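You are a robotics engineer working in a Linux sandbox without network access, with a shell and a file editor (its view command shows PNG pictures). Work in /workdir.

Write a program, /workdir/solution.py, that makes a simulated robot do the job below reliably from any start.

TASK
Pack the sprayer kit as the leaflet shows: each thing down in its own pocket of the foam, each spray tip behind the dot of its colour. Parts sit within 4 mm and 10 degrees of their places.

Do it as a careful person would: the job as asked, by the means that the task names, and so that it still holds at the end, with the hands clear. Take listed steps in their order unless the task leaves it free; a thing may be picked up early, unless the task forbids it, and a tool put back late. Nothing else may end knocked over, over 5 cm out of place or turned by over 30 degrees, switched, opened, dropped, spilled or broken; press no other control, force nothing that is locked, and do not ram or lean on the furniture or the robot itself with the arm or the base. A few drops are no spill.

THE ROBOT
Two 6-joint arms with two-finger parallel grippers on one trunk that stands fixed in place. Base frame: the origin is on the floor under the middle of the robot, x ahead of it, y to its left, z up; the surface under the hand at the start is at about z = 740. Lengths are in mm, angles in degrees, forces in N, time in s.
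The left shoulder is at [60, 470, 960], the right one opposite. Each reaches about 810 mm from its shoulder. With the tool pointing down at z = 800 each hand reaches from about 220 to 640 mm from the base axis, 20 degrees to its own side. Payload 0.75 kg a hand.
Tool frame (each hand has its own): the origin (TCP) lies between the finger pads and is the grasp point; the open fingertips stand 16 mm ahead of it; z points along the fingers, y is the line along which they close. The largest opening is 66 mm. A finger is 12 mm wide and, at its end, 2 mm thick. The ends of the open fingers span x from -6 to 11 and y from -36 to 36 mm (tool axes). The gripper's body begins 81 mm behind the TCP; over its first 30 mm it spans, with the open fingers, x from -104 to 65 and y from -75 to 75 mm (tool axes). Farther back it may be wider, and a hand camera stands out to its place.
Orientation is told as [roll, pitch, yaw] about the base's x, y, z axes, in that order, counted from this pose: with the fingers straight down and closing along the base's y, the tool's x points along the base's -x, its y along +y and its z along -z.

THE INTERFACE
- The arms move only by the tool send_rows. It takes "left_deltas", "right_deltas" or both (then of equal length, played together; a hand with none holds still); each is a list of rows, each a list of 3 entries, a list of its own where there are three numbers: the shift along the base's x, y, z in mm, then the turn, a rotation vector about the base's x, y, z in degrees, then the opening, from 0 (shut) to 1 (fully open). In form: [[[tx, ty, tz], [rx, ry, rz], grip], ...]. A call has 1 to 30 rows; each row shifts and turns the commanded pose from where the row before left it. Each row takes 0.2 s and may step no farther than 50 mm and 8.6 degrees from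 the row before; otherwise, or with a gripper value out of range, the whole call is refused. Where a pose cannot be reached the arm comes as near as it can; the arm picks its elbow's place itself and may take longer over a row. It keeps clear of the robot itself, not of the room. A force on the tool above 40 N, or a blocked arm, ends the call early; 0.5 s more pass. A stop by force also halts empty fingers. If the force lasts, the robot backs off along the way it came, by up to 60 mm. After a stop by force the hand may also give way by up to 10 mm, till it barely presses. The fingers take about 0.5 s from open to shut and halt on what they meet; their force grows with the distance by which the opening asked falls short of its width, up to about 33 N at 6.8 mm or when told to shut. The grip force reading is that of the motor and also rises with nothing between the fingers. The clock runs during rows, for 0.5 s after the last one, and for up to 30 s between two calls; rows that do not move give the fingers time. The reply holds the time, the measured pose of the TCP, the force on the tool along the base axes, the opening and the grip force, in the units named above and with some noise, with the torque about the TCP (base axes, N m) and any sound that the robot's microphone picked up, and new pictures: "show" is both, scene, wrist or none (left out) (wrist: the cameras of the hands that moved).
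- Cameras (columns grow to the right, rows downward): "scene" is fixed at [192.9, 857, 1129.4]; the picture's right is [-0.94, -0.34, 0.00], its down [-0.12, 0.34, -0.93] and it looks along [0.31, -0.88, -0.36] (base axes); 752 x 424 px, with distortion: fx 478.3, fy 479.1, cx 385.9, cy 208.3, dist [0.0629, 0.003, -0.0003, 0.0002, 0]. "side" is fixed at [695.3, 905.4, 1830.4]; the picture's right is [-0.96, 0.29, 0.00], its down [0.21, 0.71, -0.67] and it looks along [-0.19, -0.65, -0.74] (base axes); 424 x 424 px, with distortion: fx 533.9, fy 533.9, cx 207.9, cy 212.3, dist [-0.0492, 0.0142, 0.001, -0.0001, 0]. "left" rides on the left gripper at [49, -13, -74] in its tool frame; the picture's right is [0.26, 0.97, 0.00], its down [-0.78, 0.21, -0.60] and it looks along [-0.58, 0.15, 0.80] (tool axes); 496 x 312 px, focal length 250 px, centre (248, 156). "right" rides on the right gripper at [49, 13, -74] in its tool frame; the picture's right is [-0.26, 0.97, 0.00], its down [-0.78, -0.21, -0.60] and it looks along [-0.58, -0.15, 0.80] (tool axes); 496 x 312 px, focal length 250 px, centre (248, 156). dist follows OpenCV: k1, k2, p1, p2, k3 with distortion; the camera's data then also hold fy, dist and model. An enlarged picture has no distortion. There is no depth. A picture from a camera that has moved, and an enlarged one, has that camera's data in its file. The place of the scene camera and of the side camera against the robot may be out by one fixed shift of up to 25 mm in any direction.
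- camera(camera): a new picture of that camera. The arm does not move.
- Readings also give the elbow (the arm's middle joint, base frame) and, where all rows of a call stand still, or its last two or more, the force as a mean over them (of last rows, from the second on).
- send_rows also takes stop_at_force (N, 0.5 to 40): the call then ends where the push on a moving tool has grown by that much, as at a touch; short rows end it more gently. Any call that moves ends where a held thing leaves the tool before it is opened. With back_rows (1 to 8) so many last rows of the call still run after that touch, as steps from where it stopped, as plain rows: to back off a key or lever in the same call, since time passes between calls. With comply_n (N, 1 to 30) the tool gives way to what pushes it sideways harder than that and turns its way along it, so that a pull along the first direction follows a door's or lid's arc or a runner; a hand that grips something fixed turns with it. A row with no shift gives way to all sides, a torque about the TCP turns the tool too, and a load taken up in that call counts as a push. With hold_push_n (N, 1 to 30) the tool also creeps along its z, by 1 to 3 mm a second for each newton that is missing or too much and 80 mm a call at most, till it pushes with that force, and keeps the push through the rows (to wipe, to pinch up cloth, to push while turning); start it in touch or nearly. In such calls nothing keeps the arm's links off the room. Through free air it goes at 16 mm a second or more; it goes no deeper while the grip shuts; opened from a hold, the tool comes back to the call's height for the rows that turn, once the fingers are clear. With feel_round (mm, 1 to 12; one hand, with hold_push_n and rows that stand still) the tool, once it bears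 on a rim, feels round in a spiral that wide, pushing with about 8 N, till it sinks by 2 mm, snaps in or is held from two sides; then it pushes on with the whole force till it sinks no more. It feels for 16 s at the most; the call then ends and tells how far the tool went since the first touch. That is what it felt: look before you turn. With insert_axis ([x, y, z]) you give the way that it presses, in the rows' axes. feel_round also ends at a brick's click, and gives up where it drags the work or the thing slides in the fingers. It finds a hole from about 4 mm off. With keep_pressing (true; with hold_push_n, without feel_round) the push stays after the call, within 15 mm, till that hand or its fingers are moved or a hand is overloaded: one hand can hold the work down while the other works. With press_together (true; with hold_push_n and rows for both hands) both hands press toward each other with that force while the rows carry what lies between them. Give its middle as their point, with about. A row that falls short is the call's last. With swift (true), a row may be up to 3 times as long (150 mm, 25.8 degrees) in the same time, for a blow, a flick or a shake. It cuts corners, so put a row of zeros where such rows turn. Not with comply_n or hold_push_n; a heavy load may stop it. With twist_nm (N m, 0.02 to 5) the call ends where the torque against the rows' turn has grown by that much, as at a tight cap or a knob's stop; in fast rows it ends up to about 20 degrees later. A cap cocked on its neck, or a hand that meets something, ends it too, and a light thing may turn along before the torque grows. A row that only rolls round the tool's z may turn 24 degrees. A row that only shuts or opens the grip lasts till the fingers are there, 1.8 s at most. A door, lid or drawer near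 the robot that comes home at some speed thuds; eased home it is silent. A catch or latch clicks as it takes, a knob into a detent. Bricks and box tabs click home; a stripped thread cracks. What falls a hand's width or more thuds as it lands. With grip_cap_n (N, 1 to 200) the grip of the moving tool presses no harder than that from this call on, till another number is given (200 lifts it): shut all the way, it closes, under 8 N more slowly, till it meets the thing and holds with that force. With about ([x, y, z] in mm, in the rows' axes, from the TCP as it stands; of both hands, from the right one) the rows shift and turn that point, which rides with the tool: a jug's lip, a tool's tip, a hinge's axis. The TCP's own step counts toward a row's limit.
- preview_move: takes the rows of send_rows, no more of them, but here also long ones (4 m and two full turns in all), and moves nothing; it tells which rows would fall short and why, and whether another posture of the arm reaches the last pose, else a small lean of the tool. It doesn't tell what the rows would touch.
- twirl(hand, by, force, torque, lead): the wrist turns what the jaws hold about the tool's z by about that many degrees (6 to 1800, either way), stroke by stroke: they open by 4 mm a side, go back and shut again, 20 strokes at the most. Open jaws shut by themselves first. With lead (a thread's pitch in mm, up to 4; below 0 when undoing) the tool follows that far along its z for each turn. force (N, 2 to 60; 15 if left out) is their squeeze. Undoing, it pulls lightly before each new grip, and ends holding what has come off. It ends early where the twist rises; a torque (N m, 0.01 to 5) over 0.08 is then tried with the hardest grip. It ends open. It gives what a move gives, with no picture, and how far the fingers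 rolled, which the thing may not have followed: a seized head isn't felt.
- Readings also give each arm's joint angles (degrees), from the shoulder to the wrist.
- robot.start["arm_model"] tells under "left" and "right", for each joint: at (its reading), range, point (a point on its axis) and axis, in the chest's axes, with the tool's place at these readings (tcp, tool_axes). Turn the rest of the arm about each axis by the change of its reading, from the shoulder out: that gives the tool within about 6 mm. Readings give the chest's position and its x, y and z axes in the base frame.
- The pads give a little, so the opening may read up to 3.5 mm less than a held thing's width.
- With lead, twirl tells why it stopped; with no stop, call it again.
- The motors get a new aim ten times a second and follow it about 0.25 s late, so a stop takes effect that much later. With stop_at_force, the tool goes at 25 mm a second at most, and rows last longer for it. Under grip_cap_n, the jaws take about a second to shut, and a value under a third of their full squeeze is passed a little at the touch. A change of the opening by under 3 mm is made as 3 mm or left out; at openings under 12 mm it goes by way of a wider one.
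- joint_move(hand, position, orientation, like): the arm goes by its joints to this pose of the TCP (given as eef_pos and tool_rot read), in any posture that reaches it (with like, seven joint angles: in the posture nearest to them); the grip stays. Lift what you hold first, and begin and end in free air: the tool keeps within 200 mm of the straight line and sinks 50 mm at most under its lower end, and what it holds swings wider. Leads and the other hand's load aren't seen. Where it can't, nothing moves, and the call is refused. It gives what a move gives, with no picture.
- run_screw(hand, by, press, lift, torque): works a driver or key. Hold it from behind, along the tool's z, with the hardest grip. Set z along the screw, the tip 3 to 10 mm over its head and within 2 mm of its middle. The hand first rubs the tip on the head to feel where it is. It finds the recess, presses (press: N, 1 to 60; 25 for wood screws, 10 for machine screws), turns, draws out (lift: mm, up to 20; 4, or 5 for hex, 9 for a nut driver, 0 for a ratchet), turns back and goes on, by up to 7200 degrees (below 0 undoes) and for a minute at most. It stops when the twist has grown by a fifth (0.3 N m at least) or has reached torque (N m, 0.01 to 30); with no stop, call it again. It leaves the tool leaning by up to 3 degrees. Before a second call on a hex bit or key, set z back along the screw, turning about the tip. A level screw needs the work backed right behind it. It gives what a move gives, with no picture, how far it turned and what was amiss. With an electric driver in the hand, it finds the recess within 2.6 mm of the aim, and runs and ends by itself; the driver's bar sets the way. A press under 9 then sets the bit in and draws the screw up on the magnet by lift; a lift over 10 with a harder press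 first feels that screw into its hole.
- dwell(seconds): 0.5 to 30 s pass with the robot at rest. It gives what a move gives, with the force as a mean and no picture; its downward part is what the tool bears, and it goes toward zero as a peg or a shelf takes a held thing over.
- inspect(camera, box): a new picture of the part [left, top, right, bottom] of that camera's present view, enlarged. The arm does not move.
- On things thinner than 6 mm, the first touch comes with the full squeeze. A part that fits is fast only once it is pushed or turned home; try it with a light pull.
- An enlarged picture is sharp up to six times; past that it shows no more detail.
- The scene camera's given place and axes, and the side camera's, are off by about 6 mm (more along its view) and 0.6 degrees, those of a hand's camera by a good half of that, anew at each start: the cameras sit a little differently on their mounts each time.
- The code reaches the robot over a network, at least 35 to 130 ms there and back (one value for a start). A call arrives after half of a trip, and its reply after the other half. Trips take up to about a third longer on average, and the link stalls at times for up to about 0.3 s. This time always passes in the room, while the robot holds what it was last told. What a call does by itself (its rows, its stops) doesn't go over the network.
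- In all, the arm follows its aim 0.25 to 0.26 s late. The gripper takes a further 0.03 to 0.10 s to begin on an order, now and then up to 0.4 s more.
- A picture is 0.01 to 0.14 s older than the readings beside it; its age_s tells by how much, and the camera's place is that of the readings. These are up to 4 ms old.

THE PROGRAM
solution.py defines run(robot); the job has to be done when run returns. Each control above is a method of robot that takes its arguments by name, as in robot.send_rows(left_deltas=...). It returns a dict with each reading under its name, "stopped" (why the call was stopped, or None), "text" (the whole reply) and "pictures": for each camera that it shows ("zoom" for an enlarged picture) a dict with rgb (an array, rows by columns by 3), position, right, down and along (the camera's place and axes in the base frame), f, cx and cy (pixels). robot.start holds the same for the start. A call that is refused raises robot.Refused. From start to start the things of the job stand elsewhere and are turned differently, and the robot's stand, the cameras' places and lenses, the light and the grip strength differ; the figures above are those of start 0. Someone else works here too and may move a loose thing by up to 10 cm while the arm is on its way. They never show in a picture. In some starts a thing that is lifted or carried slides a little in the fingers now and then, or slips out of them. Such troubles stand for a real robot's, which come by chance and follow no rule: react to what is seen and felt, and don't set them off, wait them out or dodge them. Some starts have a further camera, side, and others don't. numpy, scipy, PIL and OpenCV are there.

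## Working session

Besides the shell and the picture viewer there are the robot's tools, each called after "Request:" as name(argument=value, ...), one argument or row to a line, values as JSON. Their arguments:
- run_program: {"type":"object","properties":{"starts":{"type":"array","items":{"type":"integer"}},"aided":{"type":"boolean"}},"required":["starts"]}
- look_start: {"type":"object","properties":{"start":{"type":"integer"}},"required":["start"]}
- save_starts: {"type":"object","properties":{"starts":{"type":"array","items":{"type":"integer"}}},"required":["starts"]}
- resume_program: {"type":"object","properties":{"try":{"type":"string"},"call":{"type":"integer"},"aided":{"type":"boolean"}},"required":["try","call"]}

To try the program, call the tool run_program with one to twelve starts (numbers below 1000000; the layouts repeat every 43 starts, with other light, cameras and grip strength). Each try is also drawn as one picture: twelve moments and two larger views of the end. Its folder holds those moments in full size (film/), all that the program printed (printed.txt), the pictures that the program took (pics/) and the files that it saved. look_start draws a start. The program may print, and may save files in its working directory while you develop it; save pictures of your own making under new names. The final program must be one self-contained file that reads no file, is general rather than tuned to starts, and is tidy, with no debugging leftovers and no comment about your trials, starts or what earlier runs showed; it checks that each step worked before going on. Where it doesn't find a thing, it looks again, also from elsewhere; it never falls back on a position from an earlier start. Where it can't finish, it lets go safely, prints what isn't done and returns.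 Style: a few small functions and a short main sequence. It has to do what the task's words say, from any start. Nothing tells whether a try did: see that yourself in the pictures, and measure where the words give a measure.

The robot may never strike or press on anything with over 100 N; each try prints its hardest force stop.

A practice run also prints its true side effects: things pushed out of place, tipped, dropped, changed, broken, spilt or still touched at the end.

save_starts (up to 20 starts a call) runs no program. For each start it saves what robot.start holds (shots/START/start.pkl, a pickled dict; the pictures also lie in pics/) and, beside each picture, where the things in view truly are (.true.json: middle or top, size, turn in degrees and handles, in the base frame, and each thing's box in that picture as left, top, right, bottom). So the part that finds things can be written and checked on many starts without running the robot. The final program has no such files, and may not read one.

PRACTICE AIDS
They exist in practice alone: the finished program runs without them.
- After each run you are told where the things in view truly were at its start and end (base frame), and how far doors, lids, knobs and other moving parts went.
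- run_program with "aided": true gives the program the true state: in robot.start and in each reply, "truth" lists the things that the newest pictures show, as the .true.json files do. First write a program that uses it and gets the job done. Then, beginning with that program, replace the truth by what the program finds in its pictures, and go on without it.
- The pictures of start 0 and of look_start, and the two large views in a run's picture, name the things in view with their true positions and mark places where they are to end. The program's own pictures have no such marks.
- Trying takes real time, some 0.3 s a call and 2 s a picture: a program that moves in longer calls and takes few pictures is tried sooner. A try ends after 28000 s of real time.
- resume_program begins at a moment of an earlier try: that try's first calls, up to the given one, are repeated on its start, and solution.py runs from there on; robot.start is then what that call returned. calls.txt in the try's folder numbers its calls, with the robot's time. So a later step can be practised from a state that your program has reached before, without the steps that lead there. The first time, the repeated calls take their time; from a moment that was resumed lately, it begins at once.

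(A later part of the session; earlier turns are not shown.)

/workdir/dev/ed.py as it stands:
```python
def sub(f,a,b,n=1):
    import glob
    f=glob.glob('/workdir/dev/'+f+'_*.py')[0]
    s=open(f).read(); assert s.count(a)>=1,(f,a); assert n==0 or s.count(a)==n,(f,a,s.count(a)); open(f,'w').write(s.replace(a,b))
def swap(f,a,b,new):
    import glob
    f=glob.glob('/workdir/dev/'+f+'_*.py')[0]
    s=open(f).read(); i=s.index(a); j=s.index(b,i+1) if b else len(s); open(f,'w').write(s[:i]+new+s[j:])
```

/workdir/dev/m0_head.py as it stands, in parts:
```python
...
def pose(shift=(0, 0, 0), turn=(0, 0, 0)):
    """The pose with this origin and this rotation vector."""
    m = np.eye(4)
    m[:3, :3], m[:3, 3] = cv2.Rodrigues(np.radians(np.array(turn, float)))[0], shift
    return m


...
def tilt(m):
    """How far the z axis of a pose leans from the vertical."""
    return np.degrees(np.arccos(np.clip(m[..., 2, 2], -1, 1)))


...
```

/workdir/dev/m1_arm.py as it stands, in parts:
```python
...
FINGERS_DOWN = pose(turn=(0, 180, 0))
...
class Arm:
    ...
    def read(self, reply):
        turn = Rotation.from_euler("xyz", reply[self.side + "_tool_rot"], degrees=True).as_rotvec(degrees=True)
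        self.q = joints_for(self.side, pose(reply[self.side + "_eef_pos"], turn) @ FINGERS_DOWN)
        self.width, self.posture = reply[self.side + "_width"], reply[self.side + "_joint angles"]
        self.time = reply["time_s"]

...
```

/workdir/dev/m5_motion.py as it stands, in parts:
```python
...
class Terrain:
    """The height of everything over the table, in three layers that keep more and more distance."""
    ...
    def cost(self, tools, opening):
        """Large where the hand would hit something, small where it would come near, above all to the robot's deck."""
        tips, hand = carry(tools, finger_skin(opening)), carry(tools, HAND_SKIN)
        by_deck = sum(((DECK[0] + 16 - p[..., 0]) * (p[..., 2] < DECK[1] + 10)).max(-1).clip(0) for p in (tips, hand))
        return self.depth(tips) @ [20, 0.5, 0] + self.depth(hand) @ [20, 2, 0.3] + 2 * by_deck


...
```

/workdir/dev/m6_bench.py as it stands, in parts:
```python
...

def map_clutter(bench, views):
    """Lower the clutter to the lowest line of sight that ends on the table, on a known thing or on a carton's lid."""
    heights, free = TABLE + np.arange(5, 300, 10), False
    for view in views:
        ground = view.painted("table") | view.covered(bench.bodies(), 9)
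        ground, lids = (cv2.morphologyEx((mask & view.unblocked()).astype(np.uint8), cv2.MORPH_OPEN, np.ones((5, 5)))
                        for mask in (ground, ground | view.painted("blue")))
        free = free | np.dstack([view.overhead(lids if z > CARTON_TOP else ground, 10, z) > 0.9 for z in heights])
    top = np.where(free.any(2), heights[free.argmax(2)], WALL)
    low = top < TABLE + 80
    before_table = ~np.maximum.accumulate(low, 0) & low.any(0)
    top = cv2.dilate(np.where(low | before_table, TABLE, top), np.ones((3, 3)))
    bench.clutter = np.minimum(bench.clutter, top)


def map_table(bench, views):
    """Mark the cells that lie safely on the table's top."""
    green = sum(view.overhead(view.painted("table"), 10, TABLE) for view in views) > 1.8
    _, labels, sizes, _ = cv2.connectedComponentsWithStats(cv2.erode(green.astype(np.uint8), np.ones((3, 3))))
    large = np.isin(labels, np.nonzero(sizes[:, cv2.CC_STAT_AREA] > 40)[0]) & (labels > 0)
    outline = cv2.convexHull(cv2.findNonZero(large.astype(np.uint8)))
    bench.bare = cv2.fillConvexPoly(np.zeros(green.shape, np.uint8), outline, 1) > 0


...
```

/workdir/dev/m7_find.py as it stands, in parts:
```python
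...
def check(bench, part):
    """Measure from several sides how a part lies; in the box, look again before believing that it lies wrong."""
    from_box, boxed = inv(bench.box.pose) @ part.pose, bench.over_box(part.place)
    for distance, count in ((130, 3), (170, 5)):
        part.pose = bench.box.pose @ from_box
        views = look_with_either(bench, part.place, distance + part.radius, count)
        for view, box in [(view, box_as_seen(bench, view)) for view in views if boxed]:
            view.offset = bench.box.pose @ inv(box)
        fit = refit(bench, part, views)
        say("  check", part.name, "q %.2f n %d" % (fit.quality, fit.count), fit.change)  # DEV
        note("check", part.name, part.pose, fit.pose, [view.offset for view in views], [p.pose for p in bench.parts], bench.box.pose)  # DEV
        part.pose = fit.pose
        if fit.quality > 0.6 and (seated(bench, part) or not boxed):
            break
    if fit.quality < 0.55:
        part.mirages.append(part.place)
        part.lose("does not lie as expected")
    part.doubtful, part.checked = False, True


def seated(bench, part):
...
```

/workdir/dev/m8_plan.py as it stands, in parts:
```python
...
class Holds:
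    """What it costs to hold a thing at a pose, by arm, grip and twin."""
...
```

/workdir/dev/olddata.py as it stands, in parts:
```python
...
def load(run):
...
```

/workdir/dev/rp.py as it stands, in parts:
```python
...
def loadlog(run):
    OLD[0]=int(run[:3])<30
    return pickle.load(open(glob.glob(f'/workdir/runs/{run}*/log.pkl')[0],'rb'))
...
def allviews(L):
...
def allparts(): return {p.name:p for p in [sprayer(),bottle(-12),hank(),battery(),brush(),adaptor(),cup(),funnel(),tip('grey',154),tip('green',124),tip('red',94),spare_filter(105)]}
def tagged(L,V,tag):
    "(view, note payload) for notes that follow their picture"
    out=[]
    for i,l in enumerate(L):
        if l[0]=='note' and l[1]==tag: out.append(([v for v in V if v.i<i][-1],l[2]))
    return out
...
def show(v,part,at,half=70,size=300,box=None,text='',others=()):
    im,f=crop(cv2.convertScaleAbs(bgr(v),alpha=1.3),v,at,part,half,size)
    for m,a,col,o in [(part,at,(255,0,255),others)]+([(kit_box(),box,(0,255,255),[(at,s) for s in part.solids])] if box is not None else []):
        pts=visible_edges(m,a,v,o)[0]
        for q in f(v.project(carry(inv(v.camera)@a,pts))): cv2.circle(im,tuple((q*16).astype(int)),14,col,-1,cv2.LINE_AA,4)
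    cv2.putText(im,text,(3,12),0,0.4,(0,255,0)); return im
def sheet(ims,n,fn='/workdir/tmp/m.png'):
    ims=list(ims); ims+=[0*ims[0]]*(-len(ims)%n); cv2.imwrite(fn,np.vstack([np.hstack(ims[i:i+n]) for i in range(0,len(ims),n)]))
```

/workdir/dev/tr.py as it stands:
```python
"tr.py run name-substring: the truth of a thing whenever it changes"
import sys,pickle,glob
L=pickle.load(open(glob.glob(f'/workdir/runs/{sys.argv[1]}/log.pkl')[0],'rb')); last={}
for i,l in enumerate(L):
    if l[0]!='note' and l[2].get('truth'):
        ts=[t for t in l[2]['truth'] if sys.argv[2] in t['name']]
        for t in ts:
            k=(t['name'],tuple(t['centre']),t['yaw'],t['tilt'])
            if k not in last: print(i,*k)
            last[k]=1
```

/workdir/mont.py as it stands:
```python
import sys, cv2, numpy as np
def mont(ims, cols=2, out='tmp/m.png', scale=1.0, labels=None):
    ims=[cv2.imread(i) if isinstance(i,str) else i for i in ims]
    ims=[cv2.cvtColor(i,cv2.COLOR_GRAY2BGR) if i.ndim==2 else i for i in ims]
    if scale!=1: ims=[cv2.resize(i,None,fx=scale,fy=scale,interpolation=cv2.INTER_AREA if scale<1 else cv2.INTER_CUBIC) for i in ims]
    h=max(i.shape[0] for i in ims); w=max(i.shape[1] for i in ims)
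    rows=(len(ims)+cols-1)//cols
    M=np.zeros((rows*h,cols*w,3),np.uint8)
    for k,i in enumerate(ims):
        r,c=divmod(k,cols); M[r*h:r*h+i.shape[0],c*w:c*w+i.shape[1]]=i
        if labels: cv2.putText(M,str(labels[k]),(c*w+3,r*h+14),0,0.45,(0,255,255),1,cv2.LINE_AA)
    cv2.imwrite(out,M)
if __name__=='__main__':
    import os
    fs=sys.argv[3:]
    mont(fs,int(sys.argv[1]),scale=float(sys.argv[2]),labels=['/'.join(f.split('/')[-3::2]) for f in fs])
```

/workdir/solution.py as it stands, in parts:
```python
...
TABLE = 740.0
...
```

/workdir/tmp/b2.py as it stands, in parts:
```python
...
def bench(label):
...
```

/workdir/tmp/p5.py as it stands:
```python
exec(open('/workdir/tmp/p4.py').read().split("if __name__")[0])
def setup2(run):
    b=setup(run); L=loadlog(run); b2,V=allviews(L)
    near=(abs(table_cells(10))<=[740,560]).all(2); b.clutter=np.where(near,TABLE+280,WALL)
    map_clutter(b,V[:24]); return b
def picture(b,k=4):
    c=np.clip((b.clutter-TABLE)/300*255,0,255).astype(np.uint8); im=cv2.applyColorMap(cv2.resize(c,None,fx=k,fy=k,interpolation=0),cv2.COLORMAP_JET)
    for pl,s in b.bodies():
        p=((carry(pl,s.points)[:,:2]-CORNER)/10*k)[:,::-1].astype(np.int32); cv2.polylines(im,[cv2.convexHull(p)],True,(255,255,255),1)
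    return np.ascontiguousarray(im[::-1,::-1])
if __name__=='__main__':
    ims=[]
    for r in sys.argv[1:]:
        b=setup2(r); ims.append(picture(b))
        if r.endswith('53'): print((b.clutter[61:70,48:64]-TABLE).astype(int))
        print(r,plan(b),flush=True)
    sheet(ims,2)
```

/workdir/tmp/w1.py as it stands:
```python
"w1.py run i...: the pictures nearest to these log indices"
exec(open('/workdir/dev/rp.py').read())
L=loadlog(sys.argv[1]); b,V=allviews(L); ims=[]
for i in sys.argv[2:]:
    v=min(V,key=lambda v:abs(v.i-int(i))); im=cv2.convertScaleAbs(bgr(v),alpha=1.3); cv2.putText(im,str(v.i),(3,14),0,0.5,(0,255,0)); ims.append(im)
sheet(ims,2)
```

View /workdir/tmp/m.png

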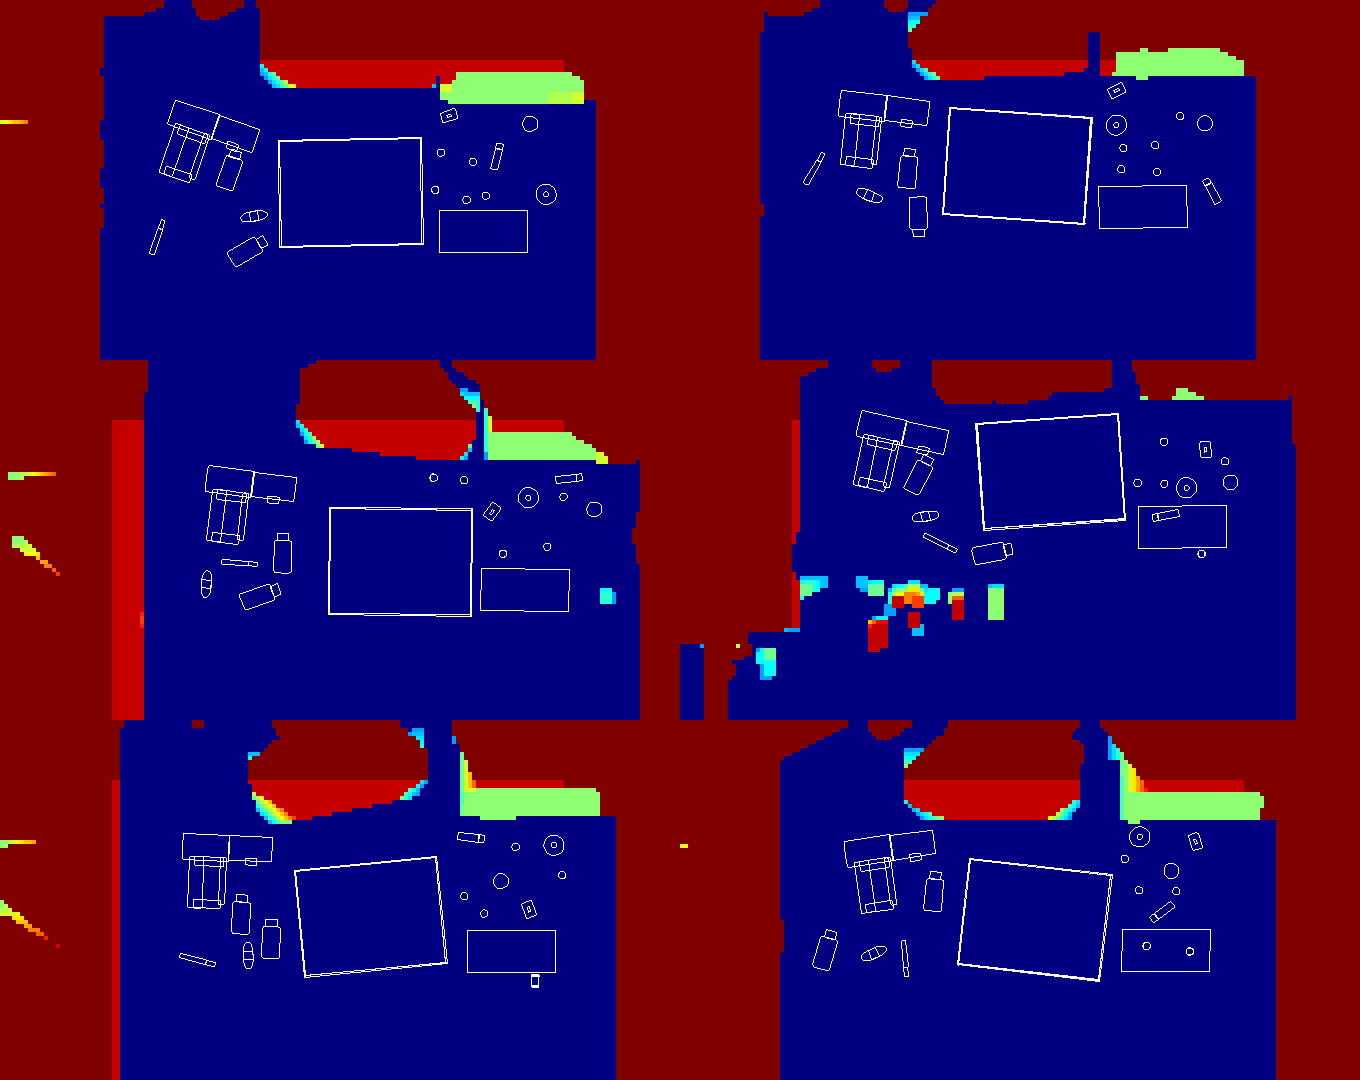

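```bash
cd /workdir; python3 - <<'E'
exec(open('dev/ed.py').read())
sub('m6','''    low = top < TABLE + 80
    before_table = ~np.maximum.accumulate(low, 0) & low.any(0)
    top = cv2.dilate(np.where(low | before_table, TABLE, top), np.ones((3, 3)))
''','''    before_table = ~np.maximum.accumulate(bench.bare, 0) & bench.bare.any(0)
    top = cv2.dilate(np.where((top < TABLE + 80) | before_table, TABLE, top), np.ones((3, 3)))
''')
sub('m9','''    map_clutter(bench, views)
    for arm in bench.arms[::-1]:''','''    map_table(bench, views)
    map_clutter(bench, views)
    for arm in bench.arms[::-1]:''')
sub('m7','''    part.doubtful, part.checked = False, True
''','''    part.doubtful, part.checked = False, True
    map_clutter(bench, views)
''')
E
python3 tmp/p5.py 034_start53 031_start59 031_start61 031_start47 | grep -v '^ *\[' ; cat runs/034_start50/printed.txt | uniq -c | head -40; python3 dev/tr.py 034_start50 sprayer | awk 'NR<40'
```

```text
034_start53 adapt:r32/30  cpu 15
031_start59 spray:l2/18 @0,3 DRAG[ 0. 80.] l26/48  bottl:DRAG[ -0. -40.] l0/0 @0,0 r10/45  cpu 29
031_start61 batte:r87/26  cpu 25
031_start47 adapt:DRAG[-40. -69.] r7/35  cpu 33
      1 the left arm was stopped: stopped in row 12 (left hand): the held thing left the tool; the commanded pose is now the measured one
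      1 the sprayer is not to be seen
      2 the sprayer does not lie as expected
      7 there is no hold on the sprayer
      1 the sprayer is still in the way of the bottle
      3 there is no hold on the sprayer
      1 the sprayer is still in the way of the bottle
      3 there is no hold on the sprayer
      1 the sprayer is still in the way of the bottle
      3 there is no hold on the sprayer
      1 the sprayer is still in the way of the bottle
      3 there is no hold on the sprayer
      1 the sprayer is still in the way of the bottle
      3 there is no hold on the sprayer
      1 the sprayer is still in the way of the bottle
      3 there is no hold on the sprayer
      1 the sprayer is still in the way of the bottle
      3 there is no hold on the sprayer
      1 the sprayer is still in the way of the bottle
      1 INJECTED drop of bottle travel 0.46 at [391. 357. 868.]
      1 INJECTED drop of battery travel 0.39 at [ 483. -299.  866.]
      1 INJECTED drop of cup lift 0.61 at [ 587. -457.  827.]
      1 INJECTED drop of grey tip lift 0.79 at [ 530. -264.  831.]
      1 INJECTED drop of filter lift 0.90 at [ 606. -398.  845.]
      1 the sprayer does not lie as expected
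      7 the sprayer is not to be seen
      1 the bottle needs a second look
      1 Not done: not known to lie in its pocket: sprayer
      1 cpu 1199 s, 1652 calls
0 cordless sprayer (569.0, 343.0, 764.0) -97.0 3
41 closed sprayer carton (843.0, -403.0, 842.0) -89.0 0
124 cordless sprayer (566.0, 345.0, 836.0) -97.0 1
127 cordless sprayer (577.0, 193.0, 821.0) -64.0 27
584 cordless sprayer (597.0, 201.0, 793.0) -72.0 22
586 cordless sprayer (596.0, 201.0, 792.0) -72.0 22
601 closed sprayer carton (843.0, -400.0, 774.0) -90.0 0
672 cordless sprayer (591.0, 202.0, 785.0) -75.0 16
1808 cordless sprayer (617.0, 211.0, 813.0) -76.0 42
1811 cordless sprayer (620.0, 211.0, 814.0) -76.0 44
1891 cordless sprayer (583.0, 203.0, 764.0) -75.0 3
```

```bash
cd /workdir; grep -n "find spr\|check spr\|^sprayer" runs/034_start50/say.txt | cut -c1-150 | awk 'NR<14 || NR>74'; python3 tmp/w1.py 034_start50 124 130 133 136 139 1900 1903 1906
```

```text
3:  find sprayer 0.68 (array([570.6, 346.9, 764.2]), 3) [0.68, 0.02, 0.02, 0.01, 0.01, 0.01]
17:sprayer left cost 9 total 9 lean 28  None
24:  find sprayer 0.12 (array([284.1, -16.1, 764.2]), 3) [0.12, 0.09, 0.07, 0.05, 0.04, 0.03]
25:  find sprayer 0.08 (array([587.2, 187.5, 833.7]), 29) [0.08, 0.03, 0.03, 0.02, 0.02, 0.01]
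27:  find sprayer 0.25 (array([ 294.6, -136.7,  764.2]), 3) [0.25, 0.2, 0.14, 0.13, 0.12, 0.08]
28:  check sprayer q 0.28 n 235 [-2.7 -3.2  3.4 -0.3  3.3 -0.5 -0.9]
29:  check sprayer q 0.18 n 238 [ 1.5 -2.4  3.8  0.6  5.5 -0.  -0.8]
31:  find sprayer 0.22 (array([757.9, 402.4, 764.2]), 3) [0.22, 0.12, 0.12, 0.1, 0.09, 0.09]
32:  check sprayer q 0.02 n 24 [-3.8  4.   0.5  2.7 -3.6 -0.9 -0.2]
33:  check sprayer q 0.02 n 27 [-2.   1.7  0.1  4.1 -6.   0.7  0.2]
35:  find sprayer 0.69 (array([578.8, 197.2, 821.1]), 27) [0.69, 0.33, 0.24, 0.22, 0.13, 0.12]
36:  check sprayer q 0.85 n 795 [-0.  -0.2 -0.3 -0.2 -0.2  0.1  0.6]
37:sprayer left cost 442 total 487 lean 28 ('stop', array([681.3, 425.1, 737.2]), 3) None
388:  find sprayer 0.16 (array([590.7, 206.3, 764.2]), 3) [0.16, 0.03, 0.02, 0.01, 0.01, 0.01]
390:  find sprayer 0.17 (array([ 365.2, -157.2,  824.9]), 17) [0.17, 0.12, 0.1, 0.09, 0.09, 0.08]
391:  find sprayer 0.15 (array([590.4, 206.2, 764.2]), 3) [0.15, 0.03, 0.02, 0.02, 0.02, 0.01]
393:  find sprayer 0.18 (array([ 365.3, -156.1,  824.2]), 15) [0.18, 0.14, 0.09, 0.09, 0.08, 0.07]
394:  find sprayer 0.16 (array([590.5, 206.2, 764.2]), 3) [0.16, 0.04, 0.02, 0.02, 0.02, 0.01]
396:  find sprayer 0.20 (array([ 365.2, -160.3,  823.2]), 16) [0.2, 0.13, 0.13, 0.11, 0.09, 0.07]
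397:  find sprayer 0.15 (array([590.6, 206.3, 764.2]), 3) [0.15, 0.05, 0.03, 0.02, 0.01, 0.01]
399:  find sprayer 0.19 (array([ 366.9, -155.2,  824.7]), 15) [0.19, 0.14, 0.13, 0.12, 0.09, 0.07]
400:  find sprayer 0.16 (array([590.4, 206.4, 764.2]), 3) [0.16, 0.05, 0.03, 0.02, 0.01, 0.01]
```

View /workdir/tmp/m.png

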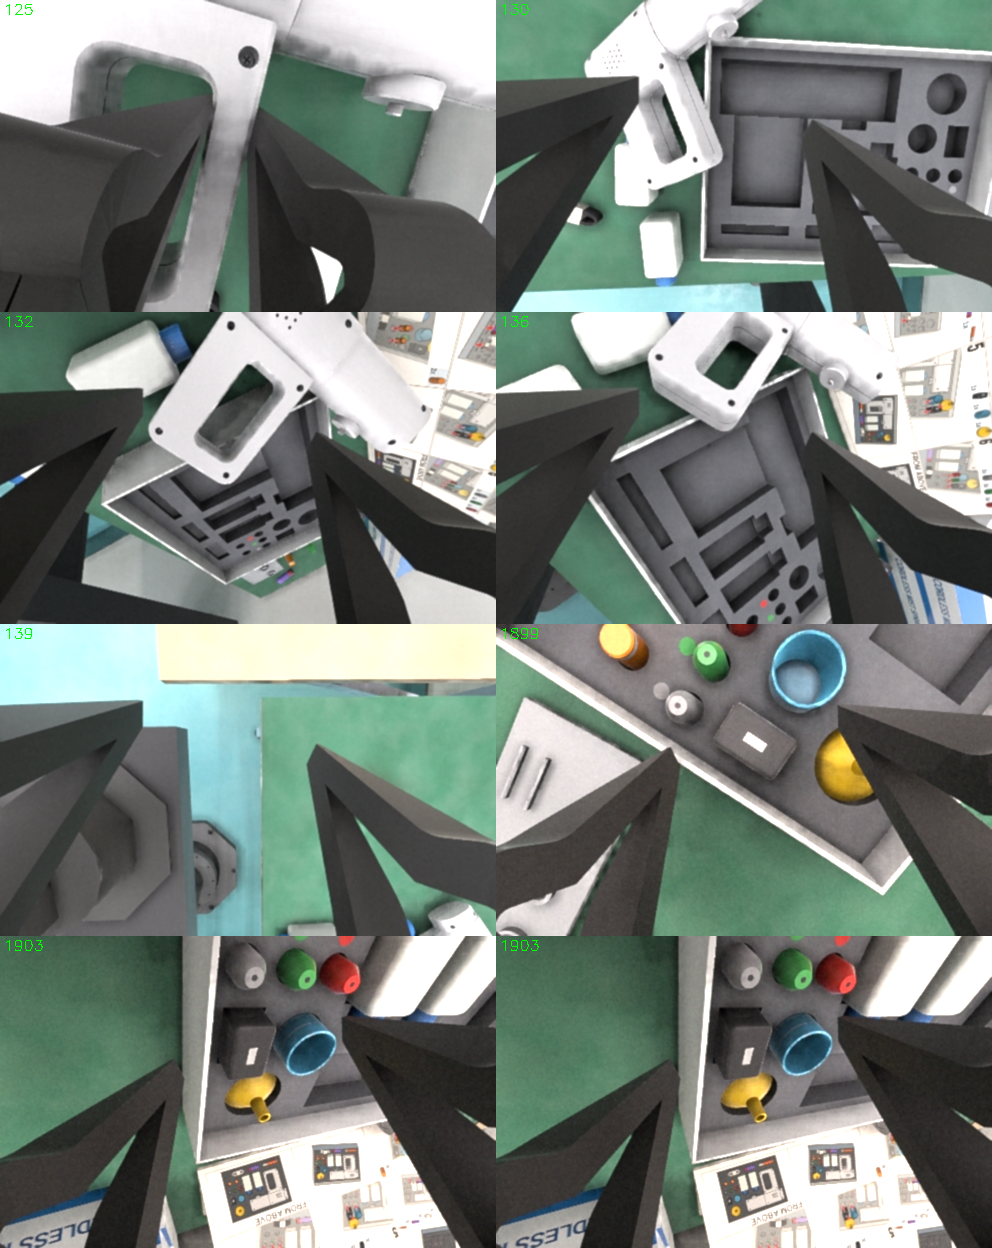

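```bash
cd /workdir; cat > tmp/q5.py <<'E'
exec(open('/workdir/dev/rp.py').read())
for n,p in allparts().items():
    for r,rest in enumerate(p.rests):
        at=pose((500,0,TABLE))@rest; t0=Terrain(np.full((90,170),TABLE),[]); t1=Terrain(np.full((90,170),TABLE),[(at,s) for s in p.solids])
        h=Holds([],p,at) if 0 else None
        tools=(at@p.twins)@np.array([g.tool for g in p.grips])[:,None]; w=np.array([g.width for g in p.grips])
        ok=(tilt(tools@FINGERS_DOWN)<62)&(abs(tools[...,2,1])<0.3); i,j=np.nonzero(ok)
        c0=t0.cost(tools[i,j],w[i]+12); c1=t1.cost(tools[i,j],w[i]+12)
        d=(c1-c0)[c0<30]; print(n,r,len(d),np.percentile(d,[0,25,50,75,90,100]).round() if len(d) else '', 'pitches bad',sorted(set(tilt(np.array([g.tool for g in p.grips])@FINGERS_DOWN)[i][(c0<30)&(c1-c0>20)].round().astype(int).tolist()))[:12])
E
python3 tmp/q5.py; python3 - <<'E'
import cv2,glob
f=sorted(glob.glob('/workdir/runs/034_start50/pics/*'))
print(len(f),f[-1])
im=cv2.imread('/workdir/runs/034_start50/film.png'); cv2.imwrite('/workdir/tmp/m.png',im[590:])
E
```

```text
sprayer 0 126 [  0.   0.   0.   0.  82. 308.] pitches bad [30, 35, 40, 45, 50]
bottle 0 42 [0. 0. 0. 0. 0. 0.] pitches bad []
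bottle 1 10 [0. 0. 0. 0. 0. 0.] pitches bad []
cable hank 0 84 [0. 0. 0. 0. 0. 0.] pitches bad []
battery 0 120 [0. 0. 0. 0. 0. 0.] pitches bad []
brush 0 42 [0. 0. 0. 0. 0. 0.] pitches bad []
brush 1 40 [0. 0. 0. 0. 0. 0.] pitches bad []
brush 2 20 [0. 0. 0. 0. 0. 0.] pitches bad []
adaptor 0 84 [0. 0. 0. 0. 0. 0.] pitches bad []
adaptor 1 12 [0. 0. 0. 0. 0. 0.] pitches bad []
adaptor 2 16 [0. 0. 0. 0. 0. 0.] pitches bad []
cup 0 504 [0. 0. 0. 0. 0. 0.] pitches bad []
cup 1 44 [ 0.  0. 10. 10. 10. 10.] pitches bad []
funnel 0 576 [0. 0. 0. 0. 0. 0.] pitches bad []
funnel 1 8 [ 0. 12. 16. 16. 17. 17.] pitches bad []
funnel 2 230 [ 0.  0.  0.  7.  9. 10.] pitches bad []
grey tip 0 504 [0. 0. 0. 0. 0. 0.] pitches bad []
grey tip 1 32 [0. 0. 0. 6. 6. 6.] pitches bad []
green tip 0 504 [0. 0. 0. 0. 0. 0.] pitches bad []
green tip 1 32 [0. 0. 0. 6. 6. 6.] pitches bad []
red tip 0 504 [0. 0. 0. 0. 0. 0.] pitches bad []
red tip 1 32 [0. 0. 0. 6. 6. 6.] pitches bad []
filter 0 504 [0. 0. 0. 0. 0. 0.] pitches bad []
filter 1 20 [0. 0. 0. 6. 6. 6.] pitches bad []
1238 /workdir/runs/034_start50/pics/996_right.png
```

View /workdir/tmp/m.png

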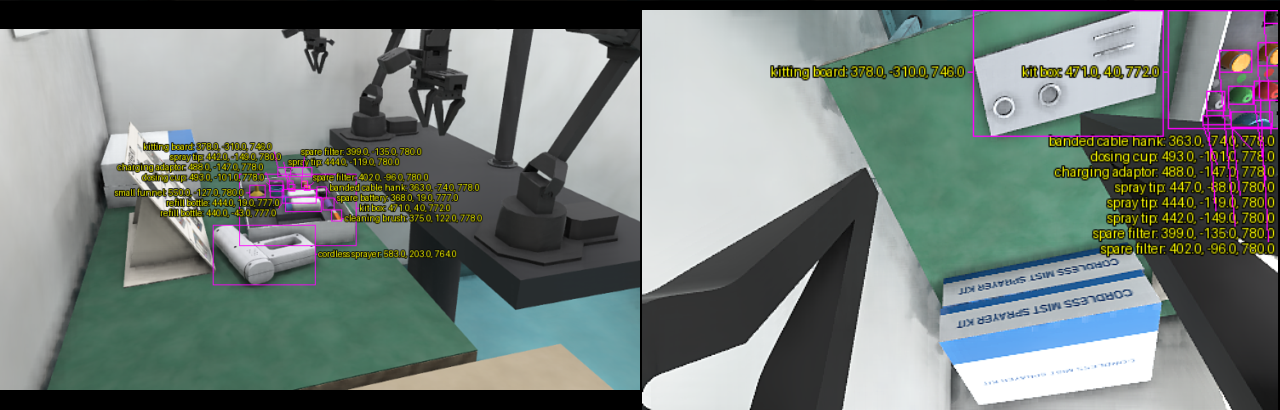

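```bash
cd /workdir; cat runs/034_start54/printed.txt | uniq -c | cut -c1-150 | head -30; python3 dev/tr.py 034_start54 hank | head -20; grep -n -A9 "INJECTED drop of cable" runs/034_start54/say.txt | cut -c1-150;  grep -n "cable hank left" runs/034_start54/say.txt | head -5
```

```text
      1 INJECTED drop of sprayer travel 0.88 at [547. 106. 882.]
      1 the left arm was stopped: it cannot get there
      1 INJECTED drop of cable hank travel 0.83 at [481.  47. 870.]
      1 the cable hank is not to be seen
      6 something is in the way of the left hand
      1 INJECTED drop of grey tip lift 0.65 at [ 483. -270.  823.]
      1 INJECTED drop of red tip lift 0.53 at [ 491. -356.  815.]
      1 INJECTED drop of filter travel 0.73 at [ 453. -194.  865.]
      1 something is in the way of the left hand
      1 the left arm was stopped: it cannot get there
      6 something is in the way of the left hand
      1 Not done: not known to lie in its pocket: cable hank
      1 cpu 527 s, 1492 calls
0 banded cable hank (355.0, 544.0, 749.0) 43.0 0
452 banded cable hank (355.0, 543.0, 749.0) 43.0 0
455 banded cable hank (355.0, 544.0, 835.0) 43.0 1
458 banded cable hank (517.0, 132.0, 855.0) -141.0 35
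459 banded cable hank (485.0, 49.0, 854.0) -120.0 24
460 banded cable hank (514.0, 43.0, 807.0) -87.0 10
568 banded cable hank (514.0, 42.0, 807.0) -87.0 11
569 banded cable hank (514.0, 42.0, 807.0) -86.0 12
570 banded cable hank (514.0, 42.0, 807.0) -86.0 13
571 banded cable hank (513.0, 42.0, 807.0) -85.0 13
572 banded cable hank (513.0, 42.0, 807.0) -84.0 14
573 banded cable hank (512.0, 42.0, 808.0) -84.0 11
574 banded cable hank (513.0, 42.0, 808.0) -83.0 12
609 banded cable hank (516.0, 41.0, 807.0) -85.0 4
613 banded cable hank (516.0, 42.0, 807.0) -85.0 4
614 banded cable hank (514.0, 44.0, 808.0) -84.0 11
651 banded cable hank (520.0, 41.0, 807.0) -84.0 10
652 banded cable hank (519.0, 41.0, 807.0) -84.0 8
653 banded cable hank (518.0, 42.0, 807.0) -84.0 9
654 banded cable hank (517.0, 42.0, 807.0) -84.0 9
99:TROUBLE INJECTED drop of cable hank travel 0.83 at [481.  47. 870.] 
100-  find cable hank 0.20 (array([505.2, 168.6, 800. ]), 25) [0.2, 0.2, 0.19, 0.19, 0.19, 0.19]
101-  find cable hank 0.21 (array([530.1, 161.8, 783.5]), 12) [0.21, 0.21, 0.19, 0.19, 0.18, 0.18]
102-TROUBLE the cable hank is not to be seen 
103-  find cable hank 0.25 (array([516.3,  39.5, 806.5]), 12) [0.25, 0.25, 0.24, 0.24, 0.23, 0.23]
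104-  box  q 0.91 n 319 [ 0.3  0.1  0.  -0.   0.   0.  -0.1]
105-  box  q 0.93 n 235 [-0.7 -0.1 -0.  -0.  -0.  -0.  -0.2]
106-  box  q 0.80 n 345 [ 0.7  0.  -0.   0.   0.  -0.1 -0.1]
107-  check cable hank q 0.71 n 209 [-0.6 -0.1  0.7 -2.2  1.2 -0.2 -1.7]
108-  box  q 0.93 n 455 [ 0.   0.  -0.   0.   0.   0.1 -0.2]
94:cable hank left cost 14 total 14 lean 25  None
114:cable hank left cost 5 total 50 lean 33 ('stop', array([332., -54., 740.]), 0) None
128:cable hank left cost 5 total 50 lean 32 ('stop', array([306., -68., 740.]), 0) None
142:cable hank left cost 30 total 75 lean 27 ('stop', array([310., -74., 740.]), 0) None
156:cable hank left cost 10 total 10 lean 23  None
```

```bash
cd /workdir; cat runs/034_start49/printed.txt | uniq -c | cut -c1-150 | head -40; python3 dev/tr.py 034_start49 tip | tail -32; grep -n -A22 "INJECTED drop of grey" runs/034_start49/say.txt | grep -v " box " | cut -c1-150
```

```text
      1 INJECTED drop of sprayer lift 0.64 at [556. 362. 832.]
      1 INJECTED drop of cable hank travel 1.00 at [360. -78. 878.]
      1 INJECTED drop of battery lift 0.60 at [ 455. -383.  823.]
      1 INJECTED drop of funnel travel 0.98 at [ 548. -113.  889.]
      1 INJECTED drop of grey tip travel 0.89 at [ 450. -153.  875.]
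      1 the grey tip does not lie as expected
      3 there is no hold on the grey tip
      1 the grey tip does not lie as expected
      2 the right arm cannot reach that far
      1 the box is not where it was
      3 the green tip does not go into its pocket
      1 the red tip is not where it was
      1 the filter does not go into its pocket
      1 the sprayer does not lie as expected
      1 the left arm was stopped: it cannot get there
      1 the grey tip does not lie as expected
      1 the left arm was stopped: stopped in row 5 (left hand): the force on the tool passed its limit at 40 N (the readings are from after the stop);
      1 the grey tip does not lie as expected
      5 there is no hold on the grey tip
      1 Not done: not known to lie in its pocket: grey tip
      1 cpu 751 s, 1779 calls
2181 spray tip (477.0, -65.0, 786.0) 16.0 53
2182 spray tip (478.0, 7.0, 783.0) 17.0 0
2182 spray tip (480.0, -22.0, 783.0) 141.0 0
2182 spray tip (486.0, -48.0, 788.0) 16.0 53
2183 spray tip (479.0, 6.0, 780.0) 18.0 0
2183 spray tip (481.0, -23.0, 780.0) 141.0 0
2183 spray tip (486.0, -48.0, 785.0) 17.0 50
2205 spray tip (486.0, -48.0, 785.0) 18.0 49
2241 spray tip (486.0, -48.0, 786.0) 21.0 42
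2272 spray tip (481.0, -24.0, 780.0) 141.0 0
2272 spray tip (485.0, -48.0, 785.0) 22.0 40
2273 spray tip (474.0, -5.0, 780.0) 18.0 0
2273 spray tip (476.0, -34.0, 780.0) 141.0 0
2273 spray tip (479.0, -59.0, 785.0) 22.0 40
2274 spray tip (464.0, -23.0, 780.0) 18.0 0
2274 spray tip (466.0, -52.0, 780.0) 142.0 0
2274 spray tip (470.0, -78.0, 785.0) 22.0 40
2275 spray tip (460.0, -36.0, 780.0) 18.0 0
2275 spray tip (462.0, -66.0, 780.0) 142.0 0
2275 spray tip (466.0, -92.0, 785.0) 22.0 40
2276 spray tip (454.0, -55.0, 780.0) 18.0 0
2276 spray tip (455.0, -85.0, 780.0) 141.0 0
2276 spray tip (459.0, -111.0, 785.0) 22.0 40
2277 spray tip (450.0, -70.0, 781.0) 18.0 0
2277 spray tip (451.0, -100.0, 781.0) 142.0 0
2277 spray tip (455.0, -125.0, 786.0) 22.0 40
2278 spray tip (443.0, -85.0, 781.0) 18.0 0
2278 spray tip (444.0, -115.0, 781.0) 141.0 0
2278 spray tip (447.0, -141.0, 786.0) 23.0 40
2279 spray tip (443.0, -85.0, 780.0) 18.0 0
2279 spray tip (444.0, -115.0, 780.0) 141.0 0
2279 spray tip (447.0, -141.0, 785.0) 23.0 40
186:TROUBLE INJECTED drop of grey tip travel 0.89 at [ 450. -153.  875.] 
187-  find grey tip 0.23 (array([368. ,  79.8, 798.6]), 76) [0.23, 0.22, 0.22, 0.19, 0.19, 0.18]
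191-  rivals [7. 4.]
192-  check grey tip q 0.45 n 164 [-1.7 -0.5  9.5 -0.9 -5.6  3.3  1.4]
198-  rivals [7. 5.]
199-  check grey tip q 0.34 n 220 [ 1.1  1.4  1.9  9.5  5.2 -1.8  0.4]
200-TROUBLE the grey tip does not lie as expected 
201-  find grey tip 0.42 (array([548.6,  24.9, 788.9]), 45) [0.42, 0.4, 0.39, 0.36, 0.23, 0.22]
205-  rivals [5. 1.]
206-  check grey tip q 0.72 n 69 [ 2.8  2.4  3.5 -2.  30.1 -0.9 -1.2]
```

```bash
cd /workdir; sed -n 114,128p runs/034_start54/say.txt | cut -c1-150; python3 tmp/c3.py 034_start54 "cable hank" 1 2>&1 | tail -14 | cut -c1-170; sed -n 207,240p runs/034_start49/say.txt | grep -v " box " | cut -c1-150; cat tmp/c3.py | head -20
```

```text
cable hank left cost 5 total 50 lean 33 ('stop', array([332., -54., 740.]), 0) None
  close q 0.84 n 81 [ 1.7 -0.2 -0.2  0.1  0.4 -0.1 -1.6]
  close q 0.82 n 66 [ 1.5  0.4 -0.8  0.1 -0.4  1.  -1.8]
TROUBLE something is in the way of the left hand 
  box  q 0.94 n 401 [ 0.4 -0.2  0.  -0.1 -0.  -0.1  0.1]
  box  q 0.83 n 325 [-0.2 -0.2 -0.1  0.  -0.1  0.1 -0.1]
  box  q 0.84 n 265 [-0.4  0.1 -0.1 -0.1 -0.1 -0.  -0.1]
  check cable hank q 0.78 n 209 [-3.5 -0.5  0.5 -1.7 -1.4  1.9 -1.7]
  box  q 0.94 n 417 [ 0.3  0.4 -0.  -0.  -0.  -0.  -0. ]
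  box  q 0.91 n 532 [-0.1  0.3  0.1 -0.1 -0.1  0.1 -0.1]
  box  q 0.93 n 528 [-0.   0.1 -0.  -0.1  0.  -0.1 -0. ]
  box  q 0.92 n 410 [ 0.   0.4 -0.1 -0.1 -0.1  0.1 -0. ]
  box  q 0.96 n 471 [-0.3  0.4 -0.1 -0.   0.1 -0.1 -0. ]
  check cable hank q 0.82 n 399 [-3.9 -0.5  0.9 -2.3  0.6  2.  -1.7]
cable hank left cost 5 total 50 lean 32 ('stop', array([306., -68., 740.]), 0) None
part [358.88 541.66 739.46] time 856.8
   448 [354.  538.2 799.6] [  2.3   7.4 147.1  77.4  16.   68.9] [ 4. -1.  5.] [0.31, 0.11, 0.24] [-439. -296.  102.] tip 781.2
   449 [352.7 539.2 781.8] [  2.3  11.7 147.1  91.   15.7  54.6] [-5.  0.  5.] [0.22, 0.01, 0.14] [-439. -296.   85.] tip 763.6
   450 [355.8 538.5 764.4] [  2.1  16.4 146.8 110.   16.4  34.5] [-8. -0.  8.] [-0.25, 0.1, 0.01] [-438. -294.   66.] tip 745.9
   451 [354.5 538.8 764.8] [  2.1  16.2 146.9 108.2  16.3  36.4] [  9.  -2. -10.] [0.34, -0.13, 0.06] [-438. -295.   67.] tip 746.5
  rivals [13.  0.]
  check grey tip q 0.82 n 157 [ 3.8 -1.8 -3.8 -1.3 25.1  0.1 -1.1]
grey tip right cost 6698 total inf lean 66  None
TROUBLE there is no hold on the grey tip 
  rivals [4. 0.]
  check grey tip q 1.00 n 38 [-0.3 -0.1 -1.3  1.7  0.  -0.7 -0. ]
  rivals [5. 3.]
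  check grey tip q 0.97 n 56 [-1.2  1.3 -0.6 -0.1  9.7  0.5  0.5]
grey tip right cost 6656 total inf lean 52  None
TROUBLE there is no hold on the grey tip 
  rivals [0. 0.]
  check grey tip q 0.40 n 8 [ 0.2  0.2  0.1  0.7 -0.3 -1.   0. ]
  rivals [2. 0.]
"c3.py run name n: approach after the n-th close look"
exec(open('/workdir/dev/rp.py').read())
L=loadlog(sys.argv[1]); b,V=allviews(L); idx=[i for i,l in enumerate(L) if l[0]=='note' and l[1]=='close' and l[2][0]==sys.argv[2]]
for n in sys.argv[3:]:
  c=idx[int(n)]; arm=[v for v in V if v.i<c][-1].arm; s=arm.side
  for l in L[:c]:
    if l[0]=='note' and l[1]=='box': box=l[2][0]
  cl=L[c][2][2]; print('part',cl[:3,3],'time',L[c+1][2]['time_s'])
  for i in range(c+1,c+8):
    if L[i][0]!='send_rows' or not np.any([x[0] for x in L[i][1][s+'_deltas']]): break
    arm.read(L[i][2]); t=arm.tool
    h=carry(t,HAND_SKIN); hb=carry(inv(box),h); ins=(abs(hb[:,:2])<[185,140]).all(1); j=np.argmin(hb[:,2]+1000*~ins)
    print('  ',i,t[:3,3].round(1),arm.q.round(1),np.round(L[i][2][s+'_ft_force']),L[i][2][s+'_torque'],hb[j].round(),'tip %.1f'%carry(t,finger_skin(52))[:,2].min())
```

```bash
cd /workdir; python3 - <<'E'
exec(open('/workdir/dev/rp.py').read())
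ims=[]
L=loadlog('034_start54'); b,V=allviews(L); P=allparts()
for v,n in [x for x in tagged(L,V,'close') if x[1][0]=='cable hank'][2:6]: ims.append(show(v,P['cable hank'],n[2],half=110))
L=loadlog('034_start49'); b,V=allviews(L)
I=[i for i,l in enumerate(L) if l[0]=='note' and l[1]=='check' and l[2][0]=='grey tip']
for i in I[2:4]+I[-1:]:
    n=L[i][2]
    for v,o in list(zip([v for v in V if v.i<i][-len(n[3]):],n[3]))[:4]:
        v.offset=o; ims.append(show(v,P['grey tip'],n[2],half=70,text=str(v.i)))
sheet(ims,4)
E
```

```text
(no output)
```

View /workdir/tmp/m.png

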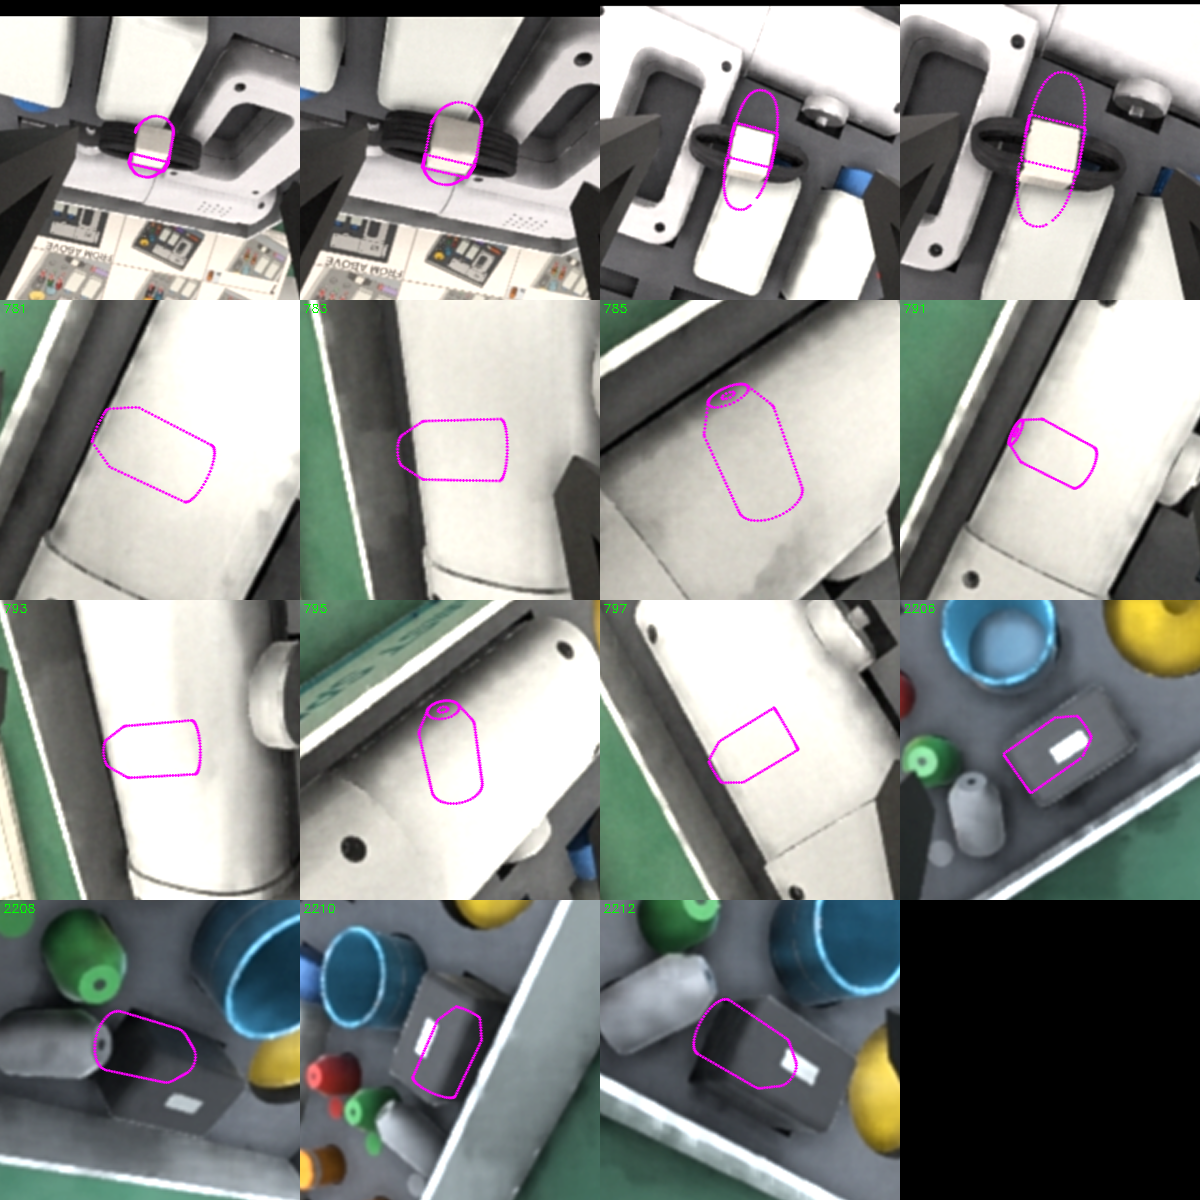

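```bash
cd /workdir; ls runs | wc -l; python3 - <<'E'
import glob,pickle,numpy as np,os
for d in sorted(glob.glob('runs/0[12-3]*')):
    if not os.path.exists(d+'/log.pkl') or int(d[5:8])<15: continue
    if 'held thing left' not in open(d+'/printed.txt').read(): continue
    L=pickle.load(open(d+'/log.pkl','rb')); name=None; k=0; gi=0; g=0
    for i,l in enumerate(L):
        if l[0]=='note' and l[1]=='grip': name=l[2][0]; gi=i; g+=1
        if l[0]=='send_rows' and l[2].get('stopped') and 'left the tool' in str(l[2]['stopped']):
            s='left' if 'left_deltas' in l[1] else 'right'
            t0=[m for m in L[:gi] if m[0]=='send_rows'][-1][2]
            print(d[5:],name,'grip#',g,'calls after grip',sum(m[0]=='send_rows' for m in L[gi:i]),'dt %.1f'%(l[2]['time_s']-t0['time_s']),np.round(np.array(l[2][s+'_eef_pos'])-t0.get(s+'_eef_pos',0)))
E
ls -d runs/0{15,16,17,18,19,2?,30,31,34}* | wc -l
```

```text
74
022_start12 adaptor grip# 8 calls after grip 0 dt 2.7 [-1.  0. 81.]
022_start9 funnel grip# 8 calls after grip 24 dt 29.3 [ 47. 287.  18.]
024_start4 brush grip# 22 calls after grip 0 dt 2.3 [ 0. -1. 30.]
028_start8 battery grip# 6 calls after grip 0 dt 2.9 [ 4.  0. 64.]
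028_start8 battery grip# 7 calls after grip 0 dt 2.6 [ 5. -1. 53.]
034_start50 sprayer grip# 1 calls after grip 1 dt 7.2 [ -27. -215.  121.]
55
```

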